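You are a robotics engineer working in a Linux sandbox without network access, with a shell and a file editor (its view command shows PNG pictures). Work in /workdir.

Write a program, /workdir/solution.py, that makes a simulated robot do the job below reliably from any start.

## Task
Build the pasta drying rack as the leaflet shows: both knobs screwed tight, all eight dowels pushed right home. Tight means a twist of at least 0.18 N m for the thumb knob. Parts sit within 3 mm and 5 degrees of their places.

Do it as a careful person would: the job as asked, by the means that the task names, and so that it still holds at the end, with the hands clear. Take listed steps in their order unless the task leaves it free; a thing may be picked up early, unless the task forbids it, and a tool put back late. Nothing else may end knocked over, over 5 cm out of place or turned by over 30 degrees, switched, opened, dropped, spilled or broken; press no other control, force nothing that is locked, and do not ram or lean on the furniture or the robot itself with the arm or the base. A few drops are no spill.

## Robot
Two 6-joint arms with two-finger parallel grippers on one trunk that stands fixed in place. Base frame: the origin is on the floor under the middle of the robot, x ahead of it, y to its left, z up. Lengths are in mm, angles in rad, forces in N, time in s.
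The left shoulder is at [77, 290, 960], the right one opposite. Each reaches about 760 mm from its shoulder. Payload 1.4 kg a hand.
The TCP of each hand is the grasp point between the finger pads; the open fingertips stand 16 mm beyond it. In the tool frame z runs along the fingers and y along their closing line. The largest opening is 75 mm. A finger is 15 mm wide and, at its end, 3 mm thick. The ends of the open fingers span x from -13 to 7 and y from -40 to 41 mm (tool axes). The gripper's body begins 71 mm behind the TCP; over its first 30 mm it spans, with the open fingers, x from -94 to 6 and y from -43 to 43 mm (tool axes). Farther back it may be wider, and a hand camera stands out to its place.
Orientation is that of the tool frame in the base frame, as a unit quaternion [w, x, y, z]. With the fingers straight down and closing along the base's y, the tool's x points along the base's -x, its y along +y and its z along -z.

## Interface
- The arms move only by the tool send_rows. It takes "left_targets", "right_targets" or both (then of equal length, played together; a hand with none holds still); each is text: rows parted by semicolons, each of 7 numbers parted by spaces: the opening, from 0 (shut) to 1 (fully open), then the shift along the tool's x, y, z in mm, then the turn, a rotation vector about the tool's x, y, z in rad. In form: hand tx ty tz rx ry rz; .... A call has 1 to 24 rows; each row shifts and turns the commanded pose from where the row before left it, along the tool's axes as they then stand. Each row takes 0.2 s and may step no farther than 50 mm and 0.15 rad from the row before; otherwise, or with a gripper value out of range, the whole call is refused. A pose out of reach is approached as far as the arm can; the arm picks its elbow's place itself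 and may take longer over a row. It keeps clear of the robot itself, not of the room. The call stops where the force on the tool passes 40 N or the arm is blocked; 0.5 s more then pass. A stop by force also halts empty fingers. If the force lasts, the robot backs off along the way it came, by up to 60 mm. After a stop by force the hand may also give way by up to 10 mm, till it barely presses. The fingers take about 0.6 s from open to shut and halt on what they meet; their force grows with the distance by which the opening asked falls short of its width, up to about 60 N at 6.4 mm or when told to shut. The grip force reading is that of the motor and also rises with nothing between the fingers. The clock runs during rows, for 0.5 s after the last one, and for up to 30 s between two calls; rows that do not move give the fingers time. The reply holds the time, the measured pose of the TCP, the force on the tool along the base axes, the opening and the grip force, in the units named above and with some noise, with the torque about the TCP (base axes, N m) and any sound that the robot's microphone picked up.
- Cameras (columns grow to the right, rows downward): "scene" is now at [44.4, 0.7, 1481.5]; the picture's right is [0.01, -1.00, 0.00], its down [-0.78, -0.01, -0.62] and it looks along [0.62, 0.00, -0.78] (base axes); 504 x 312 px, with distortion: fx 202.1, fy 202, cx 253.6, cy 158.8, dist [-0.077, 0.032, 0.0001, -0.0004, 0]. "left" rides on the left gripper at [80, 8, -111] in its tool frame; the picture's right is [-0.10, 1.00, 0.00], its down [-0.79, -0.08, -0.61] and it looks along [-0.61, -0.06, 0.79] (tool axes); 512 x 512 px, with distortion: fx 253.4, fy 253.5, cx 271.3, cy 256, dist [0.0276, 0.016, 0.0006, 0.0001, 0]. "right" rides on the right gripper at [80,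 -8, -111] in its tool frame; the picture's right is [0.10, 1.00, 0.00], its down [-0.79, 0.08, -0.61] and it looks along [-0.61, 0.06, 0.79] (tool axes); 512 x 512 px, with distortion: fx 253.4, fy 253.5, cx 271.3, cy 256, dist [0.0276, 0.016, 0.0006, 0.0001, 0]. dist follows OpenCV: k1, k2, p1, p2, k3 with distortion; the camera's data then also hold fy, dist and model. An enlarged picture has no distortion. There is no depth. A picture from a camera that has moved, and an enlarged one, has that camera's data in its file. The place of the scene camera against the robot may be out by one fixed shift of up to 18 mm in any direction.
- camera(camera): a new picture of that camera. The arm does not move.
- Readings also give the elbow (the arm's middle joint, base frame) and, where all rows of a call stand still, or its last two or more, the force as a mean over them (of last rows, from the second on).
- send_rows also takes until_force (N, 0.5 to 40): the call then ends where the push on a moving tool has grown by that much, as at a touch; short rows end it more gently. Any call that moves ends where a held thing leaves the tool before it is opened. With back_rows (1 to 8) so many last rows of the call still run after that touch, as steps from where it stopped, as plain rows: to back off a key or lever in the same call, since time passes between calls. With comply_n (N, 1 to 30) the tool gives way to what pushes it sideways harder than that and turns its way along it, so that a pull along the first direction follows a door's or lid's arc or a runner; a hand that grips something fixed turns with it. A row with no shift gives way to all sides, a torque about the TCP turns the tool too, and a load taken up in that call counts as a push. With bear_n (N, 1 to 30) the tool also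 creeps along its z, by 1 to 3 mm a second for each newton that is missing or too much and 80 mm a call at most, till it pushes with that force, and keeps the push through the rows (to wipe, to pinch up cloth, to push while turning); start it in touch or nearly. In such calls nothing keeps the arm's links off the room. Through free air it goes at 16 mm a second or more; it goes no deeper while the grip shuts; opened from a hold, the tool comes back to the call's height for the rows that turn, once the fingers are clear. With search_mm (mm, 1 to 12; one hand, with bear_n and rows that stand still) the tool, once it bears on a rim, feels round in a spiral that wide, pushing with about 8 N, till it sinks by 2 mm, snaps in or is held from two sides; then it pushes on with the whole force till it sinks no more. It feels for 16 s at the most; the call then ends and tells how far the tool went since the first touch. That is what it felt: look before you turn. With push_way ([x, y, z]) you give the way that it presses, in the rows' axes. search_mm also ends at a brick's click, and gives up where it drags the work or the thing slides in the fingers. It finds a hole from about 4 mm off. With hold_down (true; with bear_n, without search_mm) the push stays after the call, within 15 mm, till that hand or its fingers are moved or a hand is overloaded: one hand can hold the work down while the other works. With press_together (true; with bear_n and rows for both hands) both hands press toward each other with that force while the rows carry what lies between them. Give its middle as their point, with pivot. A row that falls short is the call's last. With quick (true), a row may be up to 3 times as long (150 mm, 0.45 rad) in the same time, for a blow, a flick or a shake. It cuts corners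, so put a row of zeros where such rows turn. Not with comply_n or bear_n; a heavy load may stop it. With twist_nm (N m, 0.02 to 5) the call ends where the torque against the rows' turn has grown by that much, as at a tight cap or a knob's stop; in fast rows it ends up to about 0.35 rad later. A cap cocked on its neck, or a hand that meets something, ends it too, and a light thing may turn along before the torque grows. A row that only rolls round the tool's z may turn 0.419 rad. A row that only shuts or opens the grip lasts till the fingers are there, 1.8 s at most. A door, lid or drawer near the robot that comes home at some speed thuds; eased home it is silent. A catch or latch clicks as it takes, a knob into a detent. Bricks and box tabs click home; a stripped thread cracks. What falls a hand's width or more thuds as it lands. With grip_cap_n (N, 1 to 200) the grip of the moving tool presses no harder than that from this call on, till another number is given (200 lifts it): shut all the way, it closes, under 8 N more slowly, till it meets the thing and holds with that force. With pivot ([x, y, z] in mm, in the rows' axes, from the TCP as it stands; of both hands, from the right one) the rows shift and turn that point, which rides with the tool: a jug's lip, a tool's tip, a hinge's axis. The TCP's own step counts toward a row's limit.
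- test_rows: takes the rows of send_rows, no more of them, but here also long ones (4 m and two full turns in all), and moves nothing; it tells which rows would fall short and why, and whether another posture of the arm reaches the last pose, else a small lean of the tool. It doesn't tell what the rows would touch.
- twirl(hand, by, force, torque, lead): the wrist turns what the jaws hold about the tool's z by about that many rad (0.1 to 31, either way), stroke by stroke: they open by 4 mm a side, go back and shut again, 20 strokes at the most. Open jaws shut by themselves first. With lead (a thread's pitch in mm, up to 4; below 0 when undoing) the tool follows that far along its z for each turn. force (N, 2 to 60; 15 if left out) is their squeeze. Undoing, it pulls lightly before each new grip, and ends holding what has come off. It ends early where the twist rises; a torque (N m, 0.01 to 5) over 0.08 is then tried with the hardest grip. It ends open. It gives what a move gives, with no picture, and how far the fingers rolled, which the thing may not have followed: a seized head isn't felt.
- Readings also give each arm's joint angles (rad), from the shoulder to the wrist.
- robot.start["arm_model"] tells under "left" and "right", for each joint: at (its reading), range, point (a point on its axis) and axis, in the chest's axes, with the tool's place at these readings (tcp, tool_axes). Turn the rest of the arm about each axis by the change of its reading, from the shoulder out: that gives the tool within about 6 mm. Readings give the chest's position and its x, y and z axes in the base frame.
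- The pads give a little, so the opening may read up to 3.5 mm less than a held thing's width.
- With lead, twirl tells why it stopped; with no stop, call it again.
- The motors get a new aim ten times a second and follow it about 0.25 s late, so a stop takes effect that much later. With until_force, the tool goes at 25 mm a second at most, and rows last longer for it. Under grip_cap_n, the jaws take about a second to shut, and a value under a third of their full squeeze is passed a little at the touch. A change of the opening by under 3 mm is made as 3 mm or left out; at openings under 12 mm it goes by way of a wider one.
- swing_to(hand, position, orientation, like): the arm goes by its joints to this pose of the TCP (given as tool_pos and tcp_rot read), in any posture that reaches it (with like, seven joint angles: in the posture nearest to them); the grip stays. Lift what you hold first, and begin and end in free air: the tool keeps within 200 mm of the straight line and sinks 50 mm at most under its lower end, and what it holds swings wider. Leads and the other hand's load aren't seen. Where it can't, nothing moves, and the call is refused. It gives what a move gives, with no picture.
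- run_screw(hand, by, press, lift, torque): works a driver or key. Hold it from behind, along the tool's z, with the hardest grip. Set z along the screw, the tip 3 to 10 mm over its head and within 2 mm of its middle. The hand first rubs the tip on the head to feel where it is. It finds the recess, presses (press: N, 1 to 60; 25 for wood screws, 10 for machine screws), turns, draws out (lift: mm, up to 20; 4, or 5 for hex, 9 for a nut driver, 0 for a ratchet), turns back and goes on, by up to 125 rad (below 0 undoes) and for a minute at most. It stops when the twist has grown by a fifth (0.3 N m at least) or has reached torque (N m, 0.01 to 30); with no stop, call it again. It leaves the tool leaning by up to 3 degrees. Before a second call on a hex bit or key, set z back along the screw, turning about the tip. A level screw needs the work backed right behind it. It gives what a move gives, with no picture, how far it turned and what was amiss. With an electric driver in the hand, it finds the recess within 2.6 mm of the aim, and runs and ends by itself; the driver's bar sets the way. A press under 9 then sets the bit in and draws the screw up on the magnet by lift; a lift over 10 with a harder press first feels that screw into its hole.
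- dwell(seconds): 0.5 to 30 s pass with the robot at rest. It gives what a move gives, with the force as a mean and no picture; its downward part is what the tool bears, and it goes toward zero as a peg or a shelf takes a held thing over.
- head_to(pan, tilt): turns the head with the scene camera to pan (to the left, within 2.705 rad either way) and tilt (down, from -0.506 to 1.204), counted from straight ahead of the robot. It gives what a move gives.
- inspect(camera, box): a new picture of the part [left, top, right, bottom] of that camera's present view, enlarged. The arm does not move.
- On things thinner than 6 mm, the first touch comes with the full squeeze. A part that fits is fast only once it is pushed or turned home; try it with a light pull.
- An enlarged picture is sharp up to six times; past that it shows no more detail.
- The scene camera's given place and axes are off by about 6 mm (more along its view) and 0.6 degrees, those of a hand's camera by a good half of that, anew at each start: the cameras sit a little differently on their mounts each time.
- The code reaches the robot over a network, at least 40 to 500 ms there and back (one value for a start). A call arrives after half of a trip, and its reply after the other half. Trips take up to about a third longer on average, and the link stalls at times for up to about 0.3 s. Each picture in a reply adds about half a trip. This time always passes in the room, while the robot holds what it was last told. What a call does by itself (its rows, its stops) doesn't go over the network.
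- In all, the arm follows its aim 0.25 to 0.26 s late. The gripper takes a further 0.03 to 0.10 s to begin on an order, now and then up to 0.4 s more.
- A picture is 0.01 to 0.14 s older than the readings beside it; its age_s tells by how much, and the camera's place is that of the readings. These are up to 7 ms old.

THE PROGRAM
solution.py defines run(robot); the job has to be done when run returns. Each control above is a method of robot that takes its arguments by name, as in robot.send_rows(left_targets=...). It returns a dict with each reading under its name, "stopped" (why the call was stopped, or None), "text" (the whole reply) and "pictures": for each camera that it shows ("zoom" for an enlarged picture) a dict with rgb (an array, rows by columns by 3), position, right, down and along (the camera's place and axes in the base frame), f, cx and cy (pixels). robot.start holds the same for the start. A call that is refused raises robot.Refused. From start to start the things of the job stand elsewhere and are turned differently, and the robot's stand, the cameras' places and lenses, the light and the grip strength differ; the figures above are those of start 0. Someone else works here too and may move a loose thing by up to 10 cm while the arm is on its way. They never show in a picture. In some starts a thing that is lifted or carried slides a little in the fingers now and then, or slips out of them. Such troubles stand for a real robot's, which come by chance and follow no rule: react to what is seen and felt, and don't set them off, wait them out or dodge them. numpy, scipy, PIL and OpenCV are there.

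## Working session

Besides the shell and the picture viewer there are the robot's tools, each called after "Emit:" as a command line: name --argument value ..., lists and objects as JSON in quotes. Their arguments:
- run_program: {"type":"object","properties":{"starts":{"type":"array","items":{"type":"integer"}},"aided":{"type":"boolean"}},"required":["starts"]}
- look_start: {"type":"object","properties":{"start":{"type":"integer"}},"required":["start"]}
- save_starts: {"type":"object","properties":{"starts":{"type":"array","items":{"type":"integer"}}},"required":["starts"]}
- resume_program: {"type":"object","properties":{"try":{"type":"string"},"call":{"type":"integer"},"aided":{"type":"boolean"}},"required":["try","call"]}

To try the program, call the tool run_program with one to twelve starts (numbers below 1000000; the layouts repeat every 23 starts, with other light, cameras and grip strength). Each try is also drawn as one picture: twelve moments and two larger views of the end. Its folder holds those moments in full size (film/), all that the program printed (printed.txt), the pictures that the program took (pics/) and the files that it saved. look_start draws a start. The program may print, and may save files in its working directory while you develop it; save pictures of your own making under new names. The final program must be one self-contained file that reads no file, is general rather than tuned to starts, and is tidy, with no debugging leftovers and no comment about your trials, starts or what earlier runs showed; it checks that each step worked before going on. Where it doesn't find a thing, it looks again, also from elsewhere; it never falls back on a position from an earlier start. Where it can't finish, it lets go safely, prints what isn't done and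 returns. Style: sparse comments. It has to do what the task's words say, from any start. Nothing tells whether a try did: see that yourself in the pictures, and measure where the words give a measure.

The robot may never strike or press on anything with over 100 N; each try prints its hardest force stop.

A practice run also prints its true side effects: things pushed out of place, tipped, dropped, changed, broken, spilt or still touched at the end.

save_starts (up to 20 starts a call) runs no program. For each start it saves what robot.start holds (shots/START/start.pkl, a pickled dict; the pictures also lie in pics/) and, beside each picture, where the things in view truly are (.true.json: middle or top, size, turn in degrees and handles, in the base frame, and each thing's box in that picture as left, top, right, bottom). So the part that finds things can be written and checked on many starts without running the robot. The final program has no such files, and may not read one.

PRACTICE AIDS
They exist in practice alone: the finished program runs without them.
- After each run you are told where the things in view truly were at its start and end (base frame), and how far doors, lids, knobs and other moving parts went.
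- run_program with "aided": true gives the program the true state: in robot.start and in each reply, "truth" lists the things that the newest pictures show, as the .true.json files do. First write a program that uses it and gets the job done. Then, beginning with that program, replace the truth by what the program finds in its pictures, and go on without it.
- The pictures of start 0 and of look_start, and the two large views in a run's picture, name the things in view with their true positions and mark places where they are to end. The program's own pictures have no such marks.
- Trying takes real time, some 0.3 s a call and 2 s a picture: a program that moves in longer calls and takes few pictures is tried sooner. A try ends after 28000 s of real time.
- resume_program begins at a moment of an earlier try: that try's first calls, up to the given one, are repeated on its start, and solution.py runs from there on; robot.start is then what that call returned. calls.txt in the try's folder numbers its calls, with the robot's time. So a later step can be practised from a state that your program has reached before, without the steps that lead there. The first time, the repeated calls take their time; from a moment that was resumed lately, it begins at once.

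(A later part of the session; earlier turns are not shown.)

```bash
cd /workdir/src; cat d_model.py e_fit.py f_find.py
```

```text
from c_picture import *

JOINTS = [0, 1, 3, 4, 5, 6]
FULL_OPEN = 75.0


class Filter:
    """One Kalman filter for the errors of arms, cameras and parts together."""

    def __init__(self):
        self.P, self.owners, self.version = np.zeros((0, 0)), [], 0

    def add(self, owner, sigmas):
        n, m = len(self.P), len(sigmas)
        self.P = np.pad(self.P, (0, m))
        self.P[n:, n:] = np.diag(np.square(sigmas))
        self.owners.append(owner)
        return slice(n, n + m)

    def correct(self, delta):
        for owner in self.owners:
            owner.correct(delta[owner.index])
        self.version += 1

    def snapshot(self):
        return self.P.copy(), [(owner.value.copy(), owner.parent) for owner in self.owners]

    def restore(self, snapshot):
        self.P = snapshot[0].copy()
        for owner, (value, parent) in zip(self.owners, snapshot[1]):
            owner.value, owner.parent = value.copy(), parent
        self.version += 1

    def root(self):
        scale = np.sqrt(np.diag(self.P) + 1e-14)
        w, V = np.linalg.eigh(self.P / np.outer(scale, scale))
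        return scale[:, None] * V * np.sqrt(np.maximum(w, 0))

    def measure(self, H, residual, sigma):
        H = np.atleast_2d(H)
        gain = self.P @ H.T @ np.linalg.inv(H @ self.P @ H.T + np.eye(len(H)) * sigma ** 2)
        self.correct(gain @ np.atleast_1d(residual))
        self.P -= gain @ H @ self.P
        self.P = (self.P + self.P.T) / 2


def spread(shifts, degrees):
    return np.r_[np.broadcast_to(shifts, 3), np.broadcast_to(degrees, 3) * DEG]


class Body:
    """A rigid thing whose pose is held relative to what carries it."""

    def __init__(self, filt, parent, local, sigmas, shape=None, name=""):
        self.filter, self.parent, self.value, self.shape, self.name = filt, parent, local.copy(), shape, name
        self.index = filt.add(self, sigmas)
        self.cast, self.known, self.fitted = np.zeros(2), True, False

    def correct(self, d):
        self.value = self.value @ pose(rot(d[3:]), d[:3])

    def pose(self):
        return self.value if self.parent is None else self.parent.pose() @ self.value

    def point(self, *p):
        return apply(self.pose(), p or (0, 0, 0))

    def jacobian(self):
        J = np.zeros((6, len(self.filter.P))) if self.parent is None else self.parent.jacobian()
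        J[:, self.index] += adjoint(self.pose())
        return J

    def carried_by(self, other):
        return other in (self, self.parent) or (isinstance(self.parent, Body) and self.parent.carried_by(other))

    def is_known(self):
        return self.known and (not isinstance(self.parent, Body) or self.parent.is_known())

    def relabel(self, symmetry):
        """Turns its own axes by one of its symmetries."""
        A, P = adjoint(inv(symmetry)), self.filter.P
        P[self.index, :] = A @ P[self.index, :]
        P[:, self.index] = P[:, self.index] @ A.T
        self.value = self.value @ symmetry

    def attach(self, parent):
        X, P = self.pose(), self.filter.P
        rows = adjoint(inv(X)) @ (self.jacobian() - parent.jacobian())
        P[self.index, :] = rows @ P
        P[:, self.index] = P @ rows.T
        self.parent, self.value = parent, inv(parent.pose()) @ X

    def place(self, parent, local, sigmas):
        """Forgets what was known of its pose."""
        P = self.filter.P
        P[self.index, :] = P[:, self.index] = 0
        P[self.index, self.index] = np.diag(np.square(sigmas))
        self.parent, self.value, self.known = parent, local.copy(), True

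    def loosen(self, sigmas, frame=None):
        """Admits that it may have moved; sigmas count in its own axes or in those of a pose in the base frame."""
        A = np.eye(6) if frame is None else adjoint(inv(self.pose()) @ frame)
        self.filter.P[self.index, self.index] += A @ np.diag(np.square(sigmas)) @ A.T

    def pin(self, point, way, level, sigma):
        """Tells the filter where one of its points lies along a direction of what carries it."""
        local_way = self.value[:3, :3].T @ way
        H = np.zeros(len(self.filter.P))
        H[self.index] = np.r_[local_way, np.cross(point, local_way)]
        self.filter.measure(H, level - apply(self.value, point) @ way, sigma)

    def rows_against(self, other, point):
        """How one of its points moves relative to another body with the filter's errors, in the base axes."""
        J = self.jacobian() - other.jacobian()
        return J[:3] - skew(self.point(*point)) @ J[3:]


FINGER = [
    [(6, 0, 16), (-7, 0, 16), (6, 2.5, 16), (-7, 2.5, 16), (6, 0, -7), (-29, 0, -7), (6, 7.5, -7), (-24, 7.5, -7)],
    [(6, 0, -7), (-29, 0, -7), (6, 7.5, -7), (-24, 7.5, -7), (7, 0, -52), (-62, 0, -52), (7, 23.5, -52), (-55, 23.5, -52)],
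    corners((-94, 0, -68), (8, 23.5, -48)),
]
FINGER_BALLS = np.array([
    (3.5, 1.4, 13.5, 2.4), (-4.5, 1.4, 13.5, 2.4), (3, 2, 7, 3), (-3, 2, 7, 3), (-11, 2, 7, 3), (2, 3, -1, 3.8), (-8, 3, -1, 3.8),
    (-18, 3, -1, 3.8), (1, 4.5, -10, 5), (-12, 4.5, -10, 5), (-25, 4.5, -10, 5), (-1, 7, -22, 7.5), (-16, 7, -22, 7.5),
    (-31, 7, -22, 7.5), (-3, 10, -38, 10.5), (-24, 10, -38, 10.5), (-45, 10, -38, 10.5), (-5, 12, -56, 13),
    (-30, 12, -56, 13), (-56, 12, -56, 13), (-82, 12, -58, 13)])
PALM = ((-94, -46, -101), (9, 46, -58))
HAND_BALLS = np.array(
    [(x, y, z, 17) for x in (-80, -56, -30, -6) for y in (-31, -10, 10, 31) for z in (-73, -88)]
    + [(-44, 0, z, 37) for z in (-115, -140, -166)] + [(x, 0, -119, 12) for x in (0, 15, 30, 45, 60)] + [(86, 0, -119, 26)], float)
MASSES = (1.4, 1.0, 0.45, 0.4, 0.75)
STIFFNESS = np.array([80, 80, 80, 10, 10, 10.0])
FRICTION = 0.6 * DEG


def hand_balls(width):
    fingers = FINGER_BALLS + [0, width / 2, 0, 0]
    return np.vstack([HAND_BALLS, fingers, fingers * [1, -1, 1, 1]])


class Arm:
    """Kinematics of one arm, with its joint offsets, sag, base play and a little unexplained wander."""
    WANDER = np.array([0.07, 0.05, 0.05, 0.09, 0.14, 0.2]) * DEG

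    def __init__(self, filt, start, side):
        self.filter, self.side, self.sign = filt, side, 1 if side == "right" else -1
        self.parent = self.held = None
        model = start["arm_model"][side]
        chest = pose(orthonormal(np.array(start["chest axes"]).T), start["chest position"])
        self.at, self.range = np.array(model["at"])[JOINTS], np.array(model["range"])[JOINTS]
        self.points = apply(chest, np.array(model["point"])[JOINTS])
        self.axes = unit(np.array(model["axis"])[JOINTS] @ chest[:3, :3].T)
        self.tool = chest @ pose(orthonormal(np.array(model["tool_axes"]).T), model["tcp"])
        self.value = np.r_[np.zeros(11), 0.04 * DEG, 0.3 * DEG, 0.12 * DEG, np.zeros(6)]
        self.index = filt.add(self, np.r_[5, 5, 5, np.array([0.8, 0.8, 1, 1.5, 1.5, 2, 2, 2, 0.04, 0.3, 0.05]) * DEG, self.WANDER])
        self.measure_links()
        self.q, self.slack, self.width, self.read_pose, self.cached = self.at.copy(), 0.0, FULL_OPEN, self.tool, None
        self.read(start)
        self.aim, self.opening, self.in_step = self.read_pose, min(self.width / FULL_OPEN, 1.0), False
        self.mount = inv(self.tool) @ camera_pose(start["pictures"][side])
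        self.camera = Body(filt, self, self.mount, spread((2.1, 2.1, 3.7), 0.25), name=side)
        self.fingers = Body(filt, self, np.eye(4), spread(0.25, 0), Fingers(), "fingers")
        self.finger_solids = [(s, planes_of(np.array(piece, float) * [1, s, 1])) for piece in FINGER for s in (-1, 1)]

    def stand(self):
        """How far the whole arm is truly shifted and tilted from where its readings put it."""
        return shift(self.value[:3]) @ turn_about(self.points[0], np.r_[self.value[3:5], 0])

    def frames(self, Q):
        """Displacement of each link from its place at the start, for rows of joint angles."""
        Q = np.atleast_2d(Q) - self.at
        G, out = self.stand(), np.empty((len(Q), 6, 4, 4))
        for j in range(6):
            K, t = skew(self.axes[j]), Q[:, j, None, None]
            step = np.zeros((len(Q), 4, 4))
            step[:, :3, :3] = np.eye(3) + np.sin(t) * K + (1 - np.cos(t)) * (K @ K)
            step[:, :3, 3], step[:, 3, 3] = self.points[j] - step[:, :3, :3] @ self.points[j], 1
            out[:, j] = G = G @ step
        return out

    def fk(self, q):
        return self.frames(q)[0, 5] @ self.tool

    def as_read(self, q):
        """The pose that the robot reckons for these joint angles."""
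        return inv(self.stand()) @ self.fk(q)

    def motors_for(self, read_pose):
        return self.ik(self.stand() @ read_pose)[0]

    def joints(self, q):
        G = self.frames(q)[0]
        return np.einsum("jab,jb->ja", G[:, :3, :3], self.points) + G[:, :3, 3], np.einsum("jab,jb->ja", G[:, :3, :3], self.axes)

    def measure_links(self):
        zero = np.array([0, 0, np.pi / 2, 0, np.pi / 2, 0])
        P, A = self.joints(zero)
        X, G = self.fk(zero), self.frames(zero)[0]
        self.base = flat(P[0] * [1, 1, 0], np.arctan2(-A[1][0], A[1][1]))
        wrist = P[5] + A[5] * ((P[4] - P[5]) @ A[5])
        self.wrist_in_tool, self.zero_axes = apply(inv(X), wrist), self.base[:3, :3].T @ X[:3, :3]
        self.shoulder, elbow, bend, tip = apply(inv(self.base), [P[1], P[2], P[3], wrist])[:, ::2]
        self.links = [np.linalg.norm(elbow - self.shoulder), np.linalg.norm(bend - elbow), np.linalg.norm(tip - bend)]
        self.crank = np.arctan2(*(bend - elbow)[::-1])
        runs = [(1, P[1], P[2], 48, 6), (2, P[2] + EZ * 45, P[3], 44, 6), (3, P[3], P[4], 38, 2)]
        self.link_balls = [(j, apply(inv(G[j]), np.linspace(a, b, n)), r) for j, a, b, r, n in runs]
        self.link_solids = [(1, inv(G[1]), box_planes(P[1] - 48, P[2] + 48)), (2, inv(G[2]), box_planes(P[2] - 45, P[3] + 42)),
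                            (3, inv(G[3]), box_planes(P[3] - 36, P[4] + 36))]

    def ik(self, X):
        """Joint angles for tool poses (elbow up), and the least margin to a limit in rad; below 0 if out of reach."""
        X = inv(self.stand() @ self.base) @ np.asarray(X)
        R = X[..., :3, :3]
        W = R @ self.wrist_in_tool + X[..., :3, 3]
        yaw = np.arctan2(W[..., 1], W[..., 0])
        M = R @ self.zero_axes.T
        c, s = np.cos(yaw)[..., None], np.sin(yaw)[..., None]
        ahead, across = c * M[..., 0, :] + s * M[..., 1, :], c * M[..., 1, :] - s * M[..., 0, :]
        dip = np.arctan2(-M[..., 2, 0], ahead[..., 0])
        x = np.hypot(W[..., 0], W[..., 1]) - self.links[2] * np.cos(dip) - self.shoulder[0]
        z = W[..., 2] + self.links[2] * np.sin(dip) - self.shoulder[1]
        a, b = self.links[:2]
        cosine = (x * x + z * z - a * a - b * b) / (2 * a * b)
        bend = np.arccos(np.clip(cosine, -1, 1))
        upper = np.arctan2(x, z) - np.arctan2(b * np.sin(bend), a + b * np.cos(bend))
        elbow = bend + self.crank
        Q = np.stack([self.sign * yaw, upper, elbow, dip + np.pi / 2 - upper - elbow,
                      np.pi / 2 - self.sign * np.arcsin(np.clip(across[..., 0], -1, 1)),
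                      self.sign * np.arctan2(-across[..., 2], across[..., 1])], -1)
        room = np.minimum(Q - self.range[:, 0], self.range[:, 1] - Q)
        room[..., 4] -= 0.1
        return Q, np.minimum(room.min(-1), np.where(cosine < 1, (bend - 0.3) / 2, 0.85 - cosine))

    def torques(self, q, force, point):
        P, A = self.joints(q)
        return (A * np.cross(point - P, force)).sum(1) / 1000

    def error_terms(self, q, load=0.0):
        """The joints' errors are this matrix times the arm's parameters."""
        P, A = self.joints(q)
        centres = np.vstack([(P[1:5] + P[2:6]) / 2, apply(self.fk(q), (-30, 0, -100))])
        torque = np.array([sum(-0.00981 * MASSES[k] * A[j] @ np.cross(centres[k] - P[j], EZ) for k in range(max(j - 1, 0), 5))
                           for j in range(6)]) + load
        big = np.arange(6) < 3
        return np.c_[np.eye(6), (torque - [0, 8, 6, 0, 0, 0]) * big, torque * ~big, np.eye(6)[0] * self.slack, np.eye(6)]

    def errors(self, q, load=0.0):
        return self.error_terms(q, load) @ self.value[5:]

    def load(self):
        """The torques that the surroundings put on the joints, judged from how far these trail their aim."""
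        lag = self.lag()
        return -STIFFNESS * (lag - np.clip(lag, -FRICTION, FRICTION))

    def lag(self):
        return self.motors_for(self.aim) - self.motors_for(self.read_pose)

    def read(self, reply):
        self.width = reply[self.side + "_grip_width"]
        self.moved_to(np.array(reply[self.side + "_joint angles"])[JOINTS],
                      pose(from_quaternion(reply[self.side + "_tcp_rot"]), reply[self.side + "_tool_pos"]))

    def read_camera(self, picture):
        X = camera_pose(picture) @ inv(self.mount)
        self.moved_to(self.q + self.motors_for(X) - self.motors_for(self.read_pose), X)

    def moved_to(self, q, read_pose):
        self.slack = np.clip(self.slack - (q[0] - self.q[0]) / (0.2 * DEG) * (abs(q[0] - self.q[0]) > 0.0015), -1, 1)
        moved = np.abs(q - self.q).max()
        if moved > 0.0025:
            self.wander(np.exp(-0.008 - moved / 0.25))
        self.q, self.read_pose, self.cached = q, read_pose, None

    def wander(self, keep, scale=1.0):
        P, part = self.filter.P, slice(self.index.stop - 6, self.index.stop)
        P[part, :] *= keep
        P[:, part] *= keep
        P[part, part] += np.diag((self.WANDER * scale) ** 2 * (1 - keep ** 2))
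        self.value[-6:] *= keep
        self.cached = None

    def correct(self, d):
        self.value = self.value + d

    def state(self):
        if self.cached is None:
            self.cached = {"terms": self.error_terms(self.q, self.load()), "rest": inv(self.as_read(self.q)) @ self.read_pose, "version": None}
        if self.cached["version"] != self.filter.version:
            q = self.q + self.cached["terms"] @ self.value[5:]
            self.cached.update(version=self.filter.version, q=q, pose=self.fk(q) @ self.cached["rest"], joints=self.joints(q))
        return self.cached

    def pose(self):
        return self.state()["pose"]

    def true_q(self):
        return self.state()["q"]

    def jacobian(self):
        P, A = self.state()["joints"]
        J = np.zeros((6, len(self.filter.P)))
        J[:, self.index] = np.c_[adjoint(shift(P[0]))[:, :5], np.vstack([np.cross(P, A).T, A.T]) @ self.state()["terms"]]
        return J

    def solids(self):
        """Convex pieces as (pose, planes, doubt in mm)."""
        X, G = self.pose(), self.frames(self.true_q())[0]
        half = self.width / 2 if self.held is None else self.held.shape.across(self.held.value[1, :3]) / 2 + 1.2
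        found = [(X @ shift(0, s * half, 0), planes, 1.5) for s, planes in self.finger_solids]
        found += [(X, box_planes(*PALM), 2), (X @ shift(-44, 0, 0), prism(2, -200, -100, 36), 2)]
        camera = [(X @ shift(0, -4 * self.sign, 0), box_planes((-15, -8, -128), (75, 8, -108)), 0),
                  (self.camera.pose(), box_planes((-14, -14, -27), (14, 14, 1)), 0)]
< truncated lines 314-381 >
            body.shape.outline(edges)
            if edges.rows:
                rows = np.vstack(edges.rows)
                rows = np.c_[apply(X, rows[:, :3]), rows[:, 3:6] @ X[:3, :3].T, rows[:, 6:9] @ X[:3, :3].T, rows[:, 9:],
                             np.full(len(rows), k), np.full(len(rows), edges.step)]
                parts.append(rows[view.shows(rows[:, :3])])
        rows = np.vstack(parts + [np.zeros((0, 13))])
        if not bodies[0].shape.exposed:
            rows = rows[~self.hidden(eye, rows[:, :3], self.occluders(camera))]
        P = rows[:, :3]
        uv, depth = view.project(P)
        along = (view.project(P + rows[:, 3:6] * 0.1)[0] - uv) * 10
        normal = unit(along[:, ::-1] * [-1, 1])
        normal *= np.where(((view.project(P + rows[:, 6:9] * 0.1)[0] - uv) * normal).sum(1) > 0, -1, 1)[:, None]
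        slope = np.stack([((view.project(P + e * 0.1)[0] - uv) * normal).sum(1) * 10 for e in np.eye(3)], 1)
        twist_rows, owner = np.c_[slope, np.cross(P, slope)], rows[:, 11].astype(int)
        H = np.zeros((len(P), len(self.filter.P)))
        for k in np.unique(owner):
            H[owner == k] = twist_rows[owner == k] @ (bodies[k].jacobian() - camera_rows)
        sigma = np.hypot(0.3, rows[:, 9] * view.f[0] / depth)
        share = np.minimum(np.linalg.norm(along, axis=1) * rows[:, 12] / SAMPLE_PX, 1)
        first = np.diff(rows[:, 10] + 1000 * owner, prepend=-1) != 0
        return {"uv": uv, "normal": normal, "H": H, "sigma": sigma, "share": share, "owner": owner, "first": first}

    def responses(self, view, bodies, s, reach):
        rise, score = np.zeros((2, len(s["uv"]), 2 * reach + 1), np.float32)
        for k in np.unique(s["owner"]):
            mine = s["owner"] == k
            rise[mine], score[mine] = view.profiles(s["uv"][mine], s["normal"][mine], reach, bodies[k].shape.colour)
        return rise, score

    def search(self, views, bodies, root):
        """A wide search over the likeliest errors; returns the best one in units of the filter's root."""
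        sets = [self.samples(view, bodies) for view in views]
        B = np.vstack([s["H"] for s in sets]) @ root
        if len(B) < 8:
            return np.zeros(len(root))
        share = np.concatenate([s["share"] for s in sets])
        _, size, axes = np.linalg.svd(B * np.sqrt(share / share.sum())[:, None], full_matrices=False)
        axes = axes[:int(np.clip((size > 0.35).sum(), 1, 12))]
        B = B @ axes.T
        typical = np.percentile(np.linalg.norm(B, axis=1), 85)
        if typical < 1.0:
            return np.zeros(len(root))
        reach = int(np.clip(3.2 * typical + 3, 6, 110))
        score = np.vstack([self.responses(view, bodies, s, reach)[1] for view, s in zip(views, sets)])
        score *= (score >= cv2.dilate(score, np.ones((1, 3)))) * share[:, None]
        keep = self.rng.permutation(len(B))[:450]
        B, score, rows = B[keep], score[keep], np.arange(len(keep))
        worth = np.clip(share.sum() / 1.5, 12, 90) / share[keep].sum()
        best, width = np.zeros((1, len(axes))), 1.3
        for _ in range(9):
            blur = max(typical * width * 0.17, 1.0)
            offsets = np.arange(-int(2.5 * blur), int(2.5 * blur) + 1)
            field = np.zeros_like(score)
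            for k in offsets[::max(1, int(blur / 4))]:
                wide = cv2.dilate(score, np.ones((1, max(1, int(blur / 4)) | 1))) if blur >= 8 else score
                np.maximum(field, np.roll(wide, k, 1) * np.float32(np.exp(-0.5 * (k / blur) ** 2)), out=field)
            field[:, [0, -1]] = 0
            step = self.rng.standard_normal((1200, len(axes))) * width * self.rng.uniform(0.3, 1.2, (1200, 1))
            step *= self.rng.random(step.shape) < 0.7
            tried = np.vstack([best, best[self.rng.integers(len(best), size=1200)] + step])
            at = np.clip(tried @ B.T + reach + 0.5, 0, 2 * reach).astype(int)
            merit = field[rows, at].sum(1) * worth - 0.3 * (tried ** 2).sum(1)
            best, width = tried[np.argsort(-merit)[:12]], max(width * 0.62, 0.7 / typical)
        return best[0] @ axes

    def matches(self, view, bodies, reach):
        """Samples with the offset of the nearest good edge and its strength."""
        s = self.samples(view, bodies)
        rise, score = self.responses(view, bodies, s, reach + 1)
        offsets = np.arange(-reach, reach + 1)
        peak = (rise[:, 1:-1] >= rise[:, :-2]) & (rise[:, 1:-1] > rise[:, 2:])
        merit = peak * score[:, 1:-1] * np.exp(-0.5 * (offsets / np.hypot(0.45 * reach, s["sigma"])[:, None]) ** 2)
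        at, rows = merit.argmax(1), np.arange(len(merit))
        a, b, c = rise[rows, at], rise[rows, at + 1], rise[rows, at + 2]
        s["offset"] = offsets[at] + np.clip(0.5 * (a - c) / np.minimum(a - 2 * b + c, -1e-6), -0.5, 0.5)
        s["strength"] = score[rows, at + 1] * (merit[rows, at] > 0)
        return s

    def solve(self, views, bodies):
        root = self.filter.root()
        total = self.search(views, bodies, root)
        self.filter.correct(root @ total)
        for reach, slack in ((5, 1.5), (4, 0.8), (3, 0.3), (3, 0.0)):
            sets = [self.matches(view, bodies, reach) for view in views]
            s = {key: np.concatenate([one[key] for one in sets]) for key in sets[0]}
            B, step = s["H"] @ root, np.zeros(len(root))
            rows, starts = np.c_[B, s["offset"]], np.flatnonzero(s["first"])
            for _ in range(3):
                miss = (s["offset"] - B @ step) / (s["sigma"] + slack)
                weight = 0.25 * s["share"] * np.clip(s["strength"] / 0.5, 0, 1) ** 2 / s["sigma"] ** 2 / (1 + (miss / 1.8) ** 2) ** 2
                # The samples of one edge share a bias as large as their own error.
                pull = np.add.reduceat(rows * weight[:, None], starts)
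                give = 1 / (np.add.reduceat(weight, starts) + 1 / s["sigma"][starts] ** 2)
                normal = (rows.T * weight) @ rows - (pull.T * give) @ pull
                A = np.eye(len(root)) + normal[:-1, :-1]
                step = np.linalg.solve(A, normal[:-1, -1] - total)
            self.filter.correct(root @ step)
            total += step
        good = borne_out(s, s["offset"] - B @ step)
        seen = np.bincount(s["owner"], s["share"], len(bodies))
        agree = np.bincount(s["owner"], s["share"] * good, len(bodies)) / np.maximum(seen, 1e-6)
        return root @ np.linalg.solve(A, root.T), dict(zip(bodies, zip(agree, seen))), np.linalg.norm(total)

    def fit(self, views, bodies=None, least=0.45):
        """Fits the model to pictures of one moment. Returns (share of outline found, samples in view) for each body."""
        bodies = [b for b in bodies or self.bodies if b.known and b.shape.colour and views]
        before, report = self.filter.snapshot(), {}
        while bodies:
            P, verdict, self.surprise = self.solve(views, bodies)
            report.update(verdict)
            doubtful = [b for b in bodies if verdict[b][0] < least and verdict[b][1] > 3]
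            if not doubtful:
                self.filter.P = P
                break
            self.filter.restore(before)
            worst = min(verdict[b][0] for b in doubtful)
            bodies = [b for b in bodies if verdict[b][1] > 0 and not (b in doubtful and verdict[b][0] < worst + 0.15)]
        return report

    def support(self, views, body, way):
        """How well the pictures bear out those edges that tell a body's place along one of its own directions, 0 to 1."""
        sets = [self.matches(view, [body], 3) for view in views]
        s = {key: np.concatenate([one[key] for one in sets]) for key in sets[0]}
        telling = s["share"] * (s["H"][:, body.index][:, :3] @ way) ** 2
        return telling @ borne_out(s, s["offset"]) / max(telling.sum(), 1e-6)

    def fit_best(self, views, bodies, changes, edge=3.0, judge=None):
        """Fits after each of the changes and keeps the best outcome; a later one has to be clearly better."""
        before, best = self.filter.snapshot(), None
        for change in changes:
            self.filter.restore(before)
            change()
            report = self.fit(views, bodies)
            merit = judge() if judge else sum((agree - 0.5) * seen for agree, seen in report.values())
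            if best is None or merit > best[0] + edge + 0.02 * abs(best[0]):
                best = merit, report, self.filter.snapshot()
        self.filter.restore(best[2])
        return best[1]
from e_fit import *

CELL, UNSEEN = 2.0, 0.25


def patch(xs, ys, z):
    return [(x, y, z) for x in xs for y in ys]


def slab_pattern(length, width, z, clear=5.0):
    """Points on a flat top, and points on either side of it that should be of another colour."""
    xs, ys = np.linspace(3 - length / 2, length / 2 - 3, 9), np.linspace(3 - width / 2, width / 2 - 3, 3)
    ends = patch((-length / 2 - clear, length / 2 + clear), ys, z)
    return patch(xs, ys, z), [patch(xs, [side * (width / 2 + clear)], z) + ends for side in (-1, 1)]


def disc(radius, z, count=12):
    return [(radius * np.cos(t), radius * np.sin(t), z) for t in np.arange(count) * 2 * np.pi / count]


POST_PATTERN = [(x, 0, z) for x in (-9, 0) for z in (26, 38, 50, 62)], [[(0, y, z) for y in (-23, 23) for z in (26, 38, 50)]]
HOLDER_PATTERN = patch((-15,), (-12, 0, 12), 10) + patch((-8, 0), (-14, 14), 15)
REST_PATTERN = patch((-52, 52), (-17, -13, 13, 17), 11)
KNOB_PATTERN = disc(13, 10), [disc(24, 9)]
KNOB_TOP = disc(7, 16, 6)
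HALF_TURN = np.arange(-90, 90, 3.0) * DEG


class Survey:
    """Pictures of the work area laid out as maps seen from above, to be searched for what is not yet known.

    Besides the materials there is a map "new", of what has changed off the board since the earlier pictures.
    """

    def __init__(self, world, views, earlier):
        self.world, self.views, self.earlier, self.frame = world, views, earlier, world.board.pose()
        self.grid = np.stack(np.meshgrid(np.arange(-300, 330, CELL), np.arange(-540, 540, CELL), indexing="ij"), -1)
        self.shape, self.maps = self.grid.shape[:2], {}

    def unexplained(self, view, colour):
        free = np.ones(view.rgb.shape[:2], np.uint8)
        for body in self.world.bodies:
            if body.is_known() and body.name != "board" and (body.name != "foot" or colour in ("red", "new")):
                for lo, hi in body.shape.boxes:
                    uv, depth = view.project(apply(body.pose(), corners(lo, hi)))
                    if depth.min() > 20:
                        cv2.fillConvexPoly(free, cv2.convexHull(np.clip(uv, -3000, 3000).round().astype(np.int32)), 0)
        for arm in self.world.arms.values():
            centres, radii = arm.balls(arm.true_q(), arm.width)
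            for uv, depth, radius in zip(*view.project(centres[0]), radii):
                if depth > 2 * radius and np.abs(uv).max() < 3000:
                    cv2.circle(free, tuple(uv.round().astype(int).tolist()), int(radius * view.f[0] / depth), 0, -1)
        return free

    def change(self, view, earlier, P):
        now, before = view.sample(view.project(P)[0]), earlier.sample(earlier.project(P)[0])
        differs = np.abs(np.log(now + 10) - np.log(before + 10)).max(-1)
        lit = soft((now.max(-1) / (before.max(-1) + 1) - 0.7) / 0.05)
        return soft((differs - 0.12) / 0.025) * lit * earlier.shows(P) * (np.abs(self.grid) > BOARD[:2] / 2 - 20).any(-1)

    def layer(self, colour, z):
        if (colour, z) not in self.maps:
            P = apply(self.frame, np.dstack([self.grid, np.full(self.shape, z)]))
            total, count = np.zeros((2,) + self.shape, np.float32)
            for k, view in enumerate(self.views[:len(self.earlier)] if colour == "new" else self.views):
                uv, depth = view.project(P)
                uv = np.clip(uv, -10, 5000).astype(np.float32)
                shown = cv2.remap(self.unexplained(view, colour), uv[..., 0], uv[..., 1], cv2.INTER_NEAREST)
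                shown = shown * (depth > 20) * (view.f[0] / np.maximum(depth, 20)) ** 2
                total += shown * (self.change(view, self.earlier[k], P) if colour == "new"
                                  else likeness(view.sample(uv), colour, view.camera.cast))
                count += shown
            self.maps[colour, z] = np.where(count > 0, total / np.maximum(count, 1e-6), UNSEEN).astype(np.float32)
        return self.maps[colour, z]

    def mean(self, colour, points, yaw=0.0):
        total = np.zeros(self.shape, np.float32)
        for x, y, z in np.array(points) @ rot(EZ * yaw).T:
            move = np.float32([[1, 0, -round(y / CELL)], [0, 1, -round(x / CELL)]])
            total += cv2.warpAffine(self.layer(colour, round(z)), move, self.shape[::-1], flags=cv2.INTER_NEAREST, borderValue=UNSEEN)
        return total / len(points)

    def at(self, colour, points, X):
        cell = np.round((X[:2, 3] - self.grid[0, 0]) / CELL).astype(int)
        return self.mean(colour, points, heading(X))[tuple(cell)]

    def search(self, colour, inside, sides, yaws=(0.0,), count=1, apart=25.0, bonus=0.0):
        """The best places as (score, pose on the board)."""
        best, turn = np.full(self.shape, -9, np.float32), np.zeros(self.shape)
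        for yaw in yaws:
            score = self.mean(colour, inside, yaw) - np.max([self.mean(colour, side, yaw) for side in sides], 0) + bonus
            turn[score > best] = yaw
            best = np.maximum(best, score)
        span, found = np.abs(np.array(inside)).max(0)[:2] + apart, []
        for _ in range(count):
            at = np.unravel_index(best.argmax(), self.shape)
            X = flat(np.r_[self.grid[at], 0], turn[at])
            found.append((float(best[at]), X))
            best[(np.abs((self.grid - self.grid[at]) @ X[:2, :2]) < span).all(-1)] = -9
        return found


def find_board(view):
    """The board's pose from its blue outline; its known size gives the height."""
    blue = (likeness(cv2.blur(view.rgb, (3, 3)), "blue", view.camera.cast) > 0.5).astype(np.uint8)
    blue = cv2.morphologyEx(blue, cv2.MORPH_OPEN, np.ones((2, 2)))
    count, labels, stats, _ = cv2.connectedComponentsWithStats(blue)
    if count < 2 or stats[1:, 4].max() < 800:
        return None
    eye = view.camera.point()
    level = eye[2] - 700
    clouds = {k: view.on_level(np.argwhere(labels == k)[:, ::-1], level)[:, :2]
              for k in range(1, count) if stats[k, 4] > 0.1 * stats[1:, 4].max()}
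    main = clouds[1 + stats[1:, 4].argmax()].mean(0)
    cloud = np.vstack([c for c in clouds.values() if (np.abs(c.mean(0) - main) < BOARD[:2] * [0.5, 0.8]).all()])
    centre, size, angle = cv2.minAreaRect(cloud.astype(np.float32))
    if abs(max(size) / max(min(size), 1) / (BOARD[1] / BOARD[0]) - 1) > 0.12:
        return None
    place = eye + (np.r_[centre, level] - eye) * BOARD[1] / max(size)
    return flat(place, wrap(angle * DEG + (np.pi / 2 if size[0] > size[1] else 0), np.pi))
```

```bash
cd /workdir/src; sed -n 308,322p d_model.py; sed -n 1,55p e_fit.py
```

```text
        X, G = self.pose(), self.frames(self.true_q())[0]
        half = self.width / 2 if self.held is None else self.held.shape.across(self.held.value[1, :3]) / 2 + 1.2
        found = [(X @ shift(0, s * half, 0), planes, 1.5) for s, planes in self.finger_solids]
        found += [(X, box_planes(*PALM), 2), (X @ shift(-44, 0, 0), prism(2, -200, -100, 36), 2)]
        camera = [(X @ shift(0, -4 * self.sign, 0), box_planes((-15, -8, -128), (75, 8, -108)), 0),
                  (self.camera.pose(), box_planes((-14, -14, -27), (14, 14, 1)), 0)]
        return found, camera + [(G[j] @ rest, planes, 3) for j, rest, planes in self.link_solids]

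    def balls(self, Q, width, load=None):
        """Centres (postures, balls, 3) and radii of balls that cover the arm, the hand and its load."""
        G = self.frames(Q)
        hand = np.vstack([hand_balls(width)] + ([] if load is None else [load]))
        groups = self.link_balls + [(5, apply(self.tool, hand[:, :3]), hand[:, 3])]
        centres = [points @ G[:, j, :3, :3].transpose(0, 2, 1) + G[:, j, None, :3, 3] for j, points, _ in groups]
        return np.concatenate(centres, 1), np.concatenate([np.broadcast_to(r, len(points)) for _, points, r in groups])
from d_model import *

SAMPLE_PX = 7.0


def borne_out(samples, miss):
    return np.clip((samples["strength"] - 0.1) / 0.2, 0, 1) * (np.abs(miss) < 0.8 + 1.3 * samples["sigma"])


def agreement(report):
    """The share of all outlines in a fit's report that was found; 0 if too little was in view."""
    seen = sum(seen for _, seen in report.values())
    return sum(agree * seen for agree, seen in report.values()) / seen if seen > 8 else 0.0


class World:
    """What is known of the robot and the parts, and how pictures improve it."""

    def __init__(self, start):
        self.filter = Filter()
        self.arms = {side: Arm(self.filter, start, side) for side in ("left", "right")}
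        self.head = self.board = None
        self.bodies = []
        self.rng = np.random.default_rng(0)

    def add(self, name, shape, parent, local, sigmas):
        self.bodies.append(Body(self.filter, parent, local, sigmas, shape, name))
        return self.bodies[-1]

    def read(self, reply):
        for arm in self.arms.values():
            arm.read(reply)

    def occluders(self, camera, without=None):
        found = [(b.pose(), planes, -0.25) for b in self.bodies if b.known and b is not without for planes in b.shape.solids]
        for arm in self.arms.values():
            hand, rest = arm.solids()
            own = arm.camera is camera
            if arm is not without:
                found += [(X, planes, doubt if own else doubt + 2) for X, planes, doubt in hand + ([] if own else rest)]
        return found

    def hidden(self, eye, P, occluders):
        out = np.zeros(len(P), bool)
        for X, planes, grow in occluders:
            back = inv(X)
            out |= behind(apply(back, P), apply(back, eye), planes, grow)
        return out

    def samples(self, view, bodies):
        """Visible outline samples of the bodies, with their rows in the filter."""
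        camera = view.camera
        eye, C, camera_rows = camera.point(), camera.pose(), camera.jacobian()
        parts = []
        for k, body in enumerate(bodies):
```

```bash
cd /workdir/src; cat g_motion.py
```

```text
from f_find import *

JOINT_COST = np.array([450, 450, 330, 200, 170, 110.0])
ELBOW_ROOM = 18.0
TRUNK = np.array([((-200, -420, 795), (172, 420, 872)), ((-200, -70, 0), (70, 70, 1500))], float)


class Trouble(Exception):
    """A step did not work out."""


class NoWay(Trouble):
    """An arm cannot get past what is round it."""


class Moved(Trouble):
    """A part has been found again, but somewhere else than planned for."""


class Room:
    """What one arm has to keep clear of."""

    def __init__(self, world, arm, ignore=(), width=None, keep_off=(), alone=False):
        self.arm, self.width = arm, arm.width if width is None else width
        known = [b for b in world.bodies if b.known and b not in ignore]
        load = lambda a: np.vstack([np.zeros((0, 4))] + [
            np.c_[apply(inv(a.pose()) @ b.pose(), b.shape.balls()[:, :3]), b.shape.balls()[:, 3]] for b in known if b.carried_by(a)])
        self.load = load(arm)
        loose = [b for b in known if not any(b.carried_by(a) for a in world.arms.values())]
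        self.boxes = [(b.pose(), lo, hi) for b in loose for lo, hi in b.shape.boxes] + [(np.eye(4), *box) for box in TRUNK]
        if world.board is not None:
            B, edge = world.board.pose(), BOARD[1] / 2 + 10
            self.boxes += [(B, np.array(lo, float), np.array(hi, float)) for lo, hi in (
                ((-280, -900, -60), (900, 900, -BOARD[2])), ((240, -900, -60), (900, 900, 330)),
                ((-200, edge, -60), (900, 900, 45)), ((-200, -900, -60), (900, -edge, 45)))]
        other = next(a for a in world.arms.values() if a is not arm)
        postures = [other.true_q()] + [other.ik(X)[0] for X in keep_off]
        centres, radii = other.balls(postures, other.width, load(other))
        self.other = centres.reshape(-1, 3), np.tile(radii, len(postures)) + ELBOW_ROOM
        self.alone = alone

    def clearance(self, Q):
        centres, radii = self.arm.balls(Q, self.width, self.load)
        low, high = centres.min((0, 1)) - 110, centres.max((0, 1)) + 110
        least = np.full(len(centres), 60.0)
        for X, lo, hi in self.boxes:
            box = apply(X, corners(lo, hi))
            if (box.max(0) > low).all() and (box.min(0) < high).all():
                least = np.minimum(least, (box_distance(centres, X, lo, hi) - radii).min(1))
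        near = ((self.other[0] > low - 50) & (self.other[0] < high + 50)).all(1)
        if near.any() and not self.alone:
            there, size = self.other[0][near], self.other[1][near]
            for k in range(0, len(centres), 64):
                apart = cdist(centres[k:k + 64].reshape(-1, 3), there) - size
                least[k:k + 64] = np.minimum(least[k:k + 64], (apart.min(1).reshape(-1, len(radii)) - radii).min(1))
        return least

    def route(self, start, goal, rng, wanted=22.0):
        """Way points in joint space: a lazy shortest path through postures drawn between the two."""
        arm, ends = self.arm, np.array([start, goal])
        at_ends = self.clearance(ends)
        length = lambda d: np.linalg.norm(d * JOINT_COST, axis=-1)

        def free(Q):
            need = np.min([np.minimum(c - 1.5 + 0.12 * length(Q - q), wanted) for c, q in zip(at_ends, ends)], 0)
            return self.clearance(Q) >= need

        def passable(a, b):
            Q = np.linspace(a, b, int(length(b - a) / 14) + 2)
            return free(Q[::4]).all() and free(Q).all()

        if passable(start, goal):
            return ends
        for count, scatter in ((50, 0.2), (120, 0.35), (200, 0.5)):
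            lifted = [arm.ik(shift(0, 0, up) @ arm.fk(q) @ shift(0, 0, -back))
                      for q in ends for up in (0, 30, 70, 130, 200) for back in (0, 50, 120) if up or back]
            t = rng.random((count, 1))
            Q = start + (goal - start) * t + rng.standard_normal((count, 6)) * scatter - [0, 0.7 * scatter, 0, 0, 0, 0]
            Q = np.vstack([q for q, margin in lifted if margin > 0.03] + [Q])
            Q = Q[(np.abs(arm.ik(arm.frames(Q)[:, 5] @ arm.tool)[0] - Q).max(1) < 0.01)
                  & (arm.ik(arm.frames(Q)[:, 5] @ arm.tool)[1] > 0.05)]
            Q = np.vstack([ends, Q[free(Q)]])
            cost, checked = length(Q[:, None] - Q[None]) + 40, set()
            for _ in range(250):
                far, before = dijkstra(cost, indices=0, return_predecessors=True)
                if not np.isfinite(far[1]):
                    break
                path = [1]
                while path[0]:
                    path.insert(0, before[path[0]])
                for i, j in zip(path, path[1:]):
                    if (i, j) not in checked and not passable(Q[i], Q[j]):
                        cost[i, j] = cost[j, i] = np.inf
                        break
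                    checked.add((i, j))
                else:
                    return Q[path]
        if wanted > 10:
            return self.route(start, goal, rng, 8.0)
        raise NoWay(f"no clear way for the {arm.side} arm")


class Driver:
    """Moves the arms in terms of where the hands truly are, and takes pictures."""

    def __init__(self, robot):
        self.robot, self.world, self.reply = robot, World(robot.start), robot.start
        self.left, self.right = self.world.arms["left"], self.world.arms["right"]
        self.frames = {side: robot.start["pictures"][side] for side in ("left", "right", "scene")}

    @property
    def board(self):
        return self.world.board

    def call(self, name, **arguments):
        try:
            reply = getattr(self.robot, name)(**arguments)
        except self.robot.Refused as refusal:
            raise Trouble(f"the robot refused {name}: {refusal}") from refusal
        if "left_tool_pos" in reply:
            self.reply = reply
            self.world.read(reply)
        return reply

    def other(self, arm):
        return self.left if arm is self.right else self.right

    def room(self, arm, **options):
        return Room(self.world, arm, **options)

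    def force(self, arm):
        return np.array(self.reply.get(arm.side + "_mean force") or self.reply[arm.side + "_ft_force"])

    def play(self, arm, aims):
        """Sends aims, one to a row. Returns why the robot stopped, if it did."""
        aims = [X for A, B in zip([arm.aim] + aims, aims) for X in self.steps(A, B, 48.0, 0.145)]
        for first in range(0, len(aims), 24):
            rows = []
            for X in aims[first:first + 24]:
                step = inv(arm.aim) @ X
                d, w = step[:3, 3].round(1), rotvec(step[:3, :3]).round(3)
                rows.append(" ".join(f"{v:.3f}" for v in (arm.opening, *d, *w)))
                arm.aim = arm.aim @ pose(rot(w), d)
            reply = self.call("send_rows", **{arm.side + "_targets": ";".join(rows)})
            stopped = reply["stopped"] or ("out of reach" if "out of reach" in reply["text"] else None)
            if stopped:
                arm.aim, arm.in_step = arm.read_pose, False
            self.mind_grips()
            if stopped:
                return stopped
        return None

    def mind_grips(self):
        for arm in (self.left, self.right):
            body = arm.held
            if body is not None and arm.width < body.shape.width * 0.5:
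                body.attach(self.board)
                arm.held, body.known, body.fitted = None, False, False
                raise Trouble(f"the {body.name} slipped out of the fingers")

    def resync(self, arm):
        """Gives the robot the aim as a whole, since it takes a new one of its own when it stops short."""
        x, y, z, w = Rotation.from_matrix(arm.aim[:3, :3]).as_quat()
        try:
            self.call("swing_to", hand=arm.side, position=arm.aim[:3, 3].tolist(), orientation=[w, x, y, z],
                      like=self.reply[arm.side + "_joint angles"])
            arm.in_step = True
        except Trouble:
            pass

    def effort(self, arm, q, pushes=()):
        """Joint torques that bear what the hand holds and give these (force, point) pushes."""
        move = arm.fk(q) @ inv(arm.pose())
        weights = [(EZ * b.shape.weight, apply(move, b.point(*b.shape.middle))) for b in self.world.bodies if b.parent is arm]
        return sum((arm.torques(q, force, point) for force, point in weights + list(pushes)), np.zeros(6))

    def offset(self, arm, q, pushes=()):
        effort = self.effort(arm, q, pushes)
        return effort / STIFFNESS - arm.errors(q, -effort)

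    def aim_for(self, arm, X, pushes=()):
        """The pose to ask for so that the hand truly gets to X and pushes there."""
        q, _ = arm.ik(X)
        return arm.as_read(q + self.offset(arm, q, pushes)) @ inv(arm.fk(q)) @ X

    def steps(self, A, B, pace, turn=0.13):
        d, w = gap(A, B)
        n = int(max(1, np.ceil(np.linalg.norm(d) / pace), np.ceil(np.linalg.norm(w) / turn)))
        return [between(A, B, (k + 1) / n) for k in range(n)]

    def line(self, arm, X, pace=25.0):
        return self.play(arm, self.steps(arm.aim, self.aim_for(arm, X), pace))

    def nudge(self, arm, d, w=(0, 0, 0), pace=10.0):
        """Moves the aim by a shift and a turn in base axes."""
        X = arm.pose()
        step = inv(X) @ pose(rot(w) @ X[:3, :3], X[:3, 3] + d)
        return self.play(arm, self.steps(arm.aim, arm.aim @ step, pace))

    def settle(self, arm, X, within=0.7, point=(0, 0, 0), tries=4):
        """Works off what friction leaves between the hand and X; point is the place in the hand that matters."""
        for _ in range(tries):
            d, w = gap(arm.pose(), X)
            if np.linalg.norm(apply(X, point) - apply(arm.pose(), point)) < within and np.linalg.norm(w) < 0.8 * DEG * within:
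                return
            if np.linalg.norm(d) > 12:
                raise Trouble(f"the {arm.side} hand is held up")
            self.nudge(arm, d * 0.7, w * 0.7)

    def travel(self, arm, X, opening=None, ignore=(), pace=42.0):
        goal, margin = arm.ik(X)
        if margin < -0.02:
            raise Trouble(f"out of the {arm.side} arm's reach")
        arm.opening = arm.opening if opening is None else opening / FULL_OPEN
        room = self.room(arm, ignore=ignore, width=max(arm.width, opening or 0))
        way = room.route(arm.true_q(), goal, self.world.rng)
        Q = np.vstack([np.linspace(a, b, 60) for a, b in zip(way, way[1:])])
        poses = inv(arm.stand()) @ arm.frames(Q + np.linspace(self.offset(arm, Q[0]), self.offset(arm, Q[-1]), len(Q)))[:, 5] @ arm.tool
        poses[0] = arm.aim
        moves = [gap(A, B) for A, B in zip(poses, poses[1:])]
        done = np.r_[0, np.cumsum([max(np.linalg.norm(d) / pace, np.linalg.norm(w) / 0.135) for d, w in moves])]
        n = int(np.ceil(done[-1] + 1.2))
        speeds = np.ones(n)
        speeds[[0, -1]] = 0.4
        marks = np.interp(np.cumsum(speeds) / speeds.sum() * done[-1], done, np.arange(len(done)))
        aims = [between(poses[min(int(m), len(poses) - 2)], poses[min(int(m), len(poses) - 2) + 1], m - min(int(m), len(poses) - 2))
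                for m in marks]
        stopped = self.play(arm, aims)
        d, w = gap(arm.pose(), X)
        if not arm.in_step or np.linalg.norm(d) > 12 or np.linalg.norm(w) > 2.5 * DEG:
            self.resync(arm)
        if np.linalg.norm(gap(arm.pose(), X)[0]) > 22:
            raise Trouble(f"the {arm.side} arm did not arrive: {stopped}")

    def grip(self, arm, width, then=()):
        arm.opening = width / FULL_OPEN
        return self.play(arm, [arm.aim, *then])

    def view(self, camera, points=None, border=25.0):
        """A picture, enlarged round the points if there are any; None if they lie outside it."""
        if points is None:
            self.frames[camera.name] = picture = self.call("camera", camera=camera.name)["pictures"][camera.name]
        else:
            whole = View(self.frames[camera.name], camera)
            uv, depth = whole.project(np.atleast_2d(points))
            if depth.min() < 20 or not whole.shows(np.atleast_2d(points)).any():
                return None
            uv = np.clip(uv, 0, whole.size)
            need = uv.max(0) - uv.min(0) + 2 * border * whole.f[0] / depth.min()
            half = whole.size / 2 * np.clip((need / whole.size).max(), 1 / 6, 1)
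            middle = np.clip((uv.max(0) + uv.min(0)) / 2, half, whole.size - half)
            box = [int(round(v)) for v in np.r_[middle - half, middle + half]]
            picture = self.call("inspect", camera=camera.name, box=box)["pictures"]["zoom"]
        if camera.parent is not None:
            camera.parent.read_camera(picture)
        return View(picture, camera)
```

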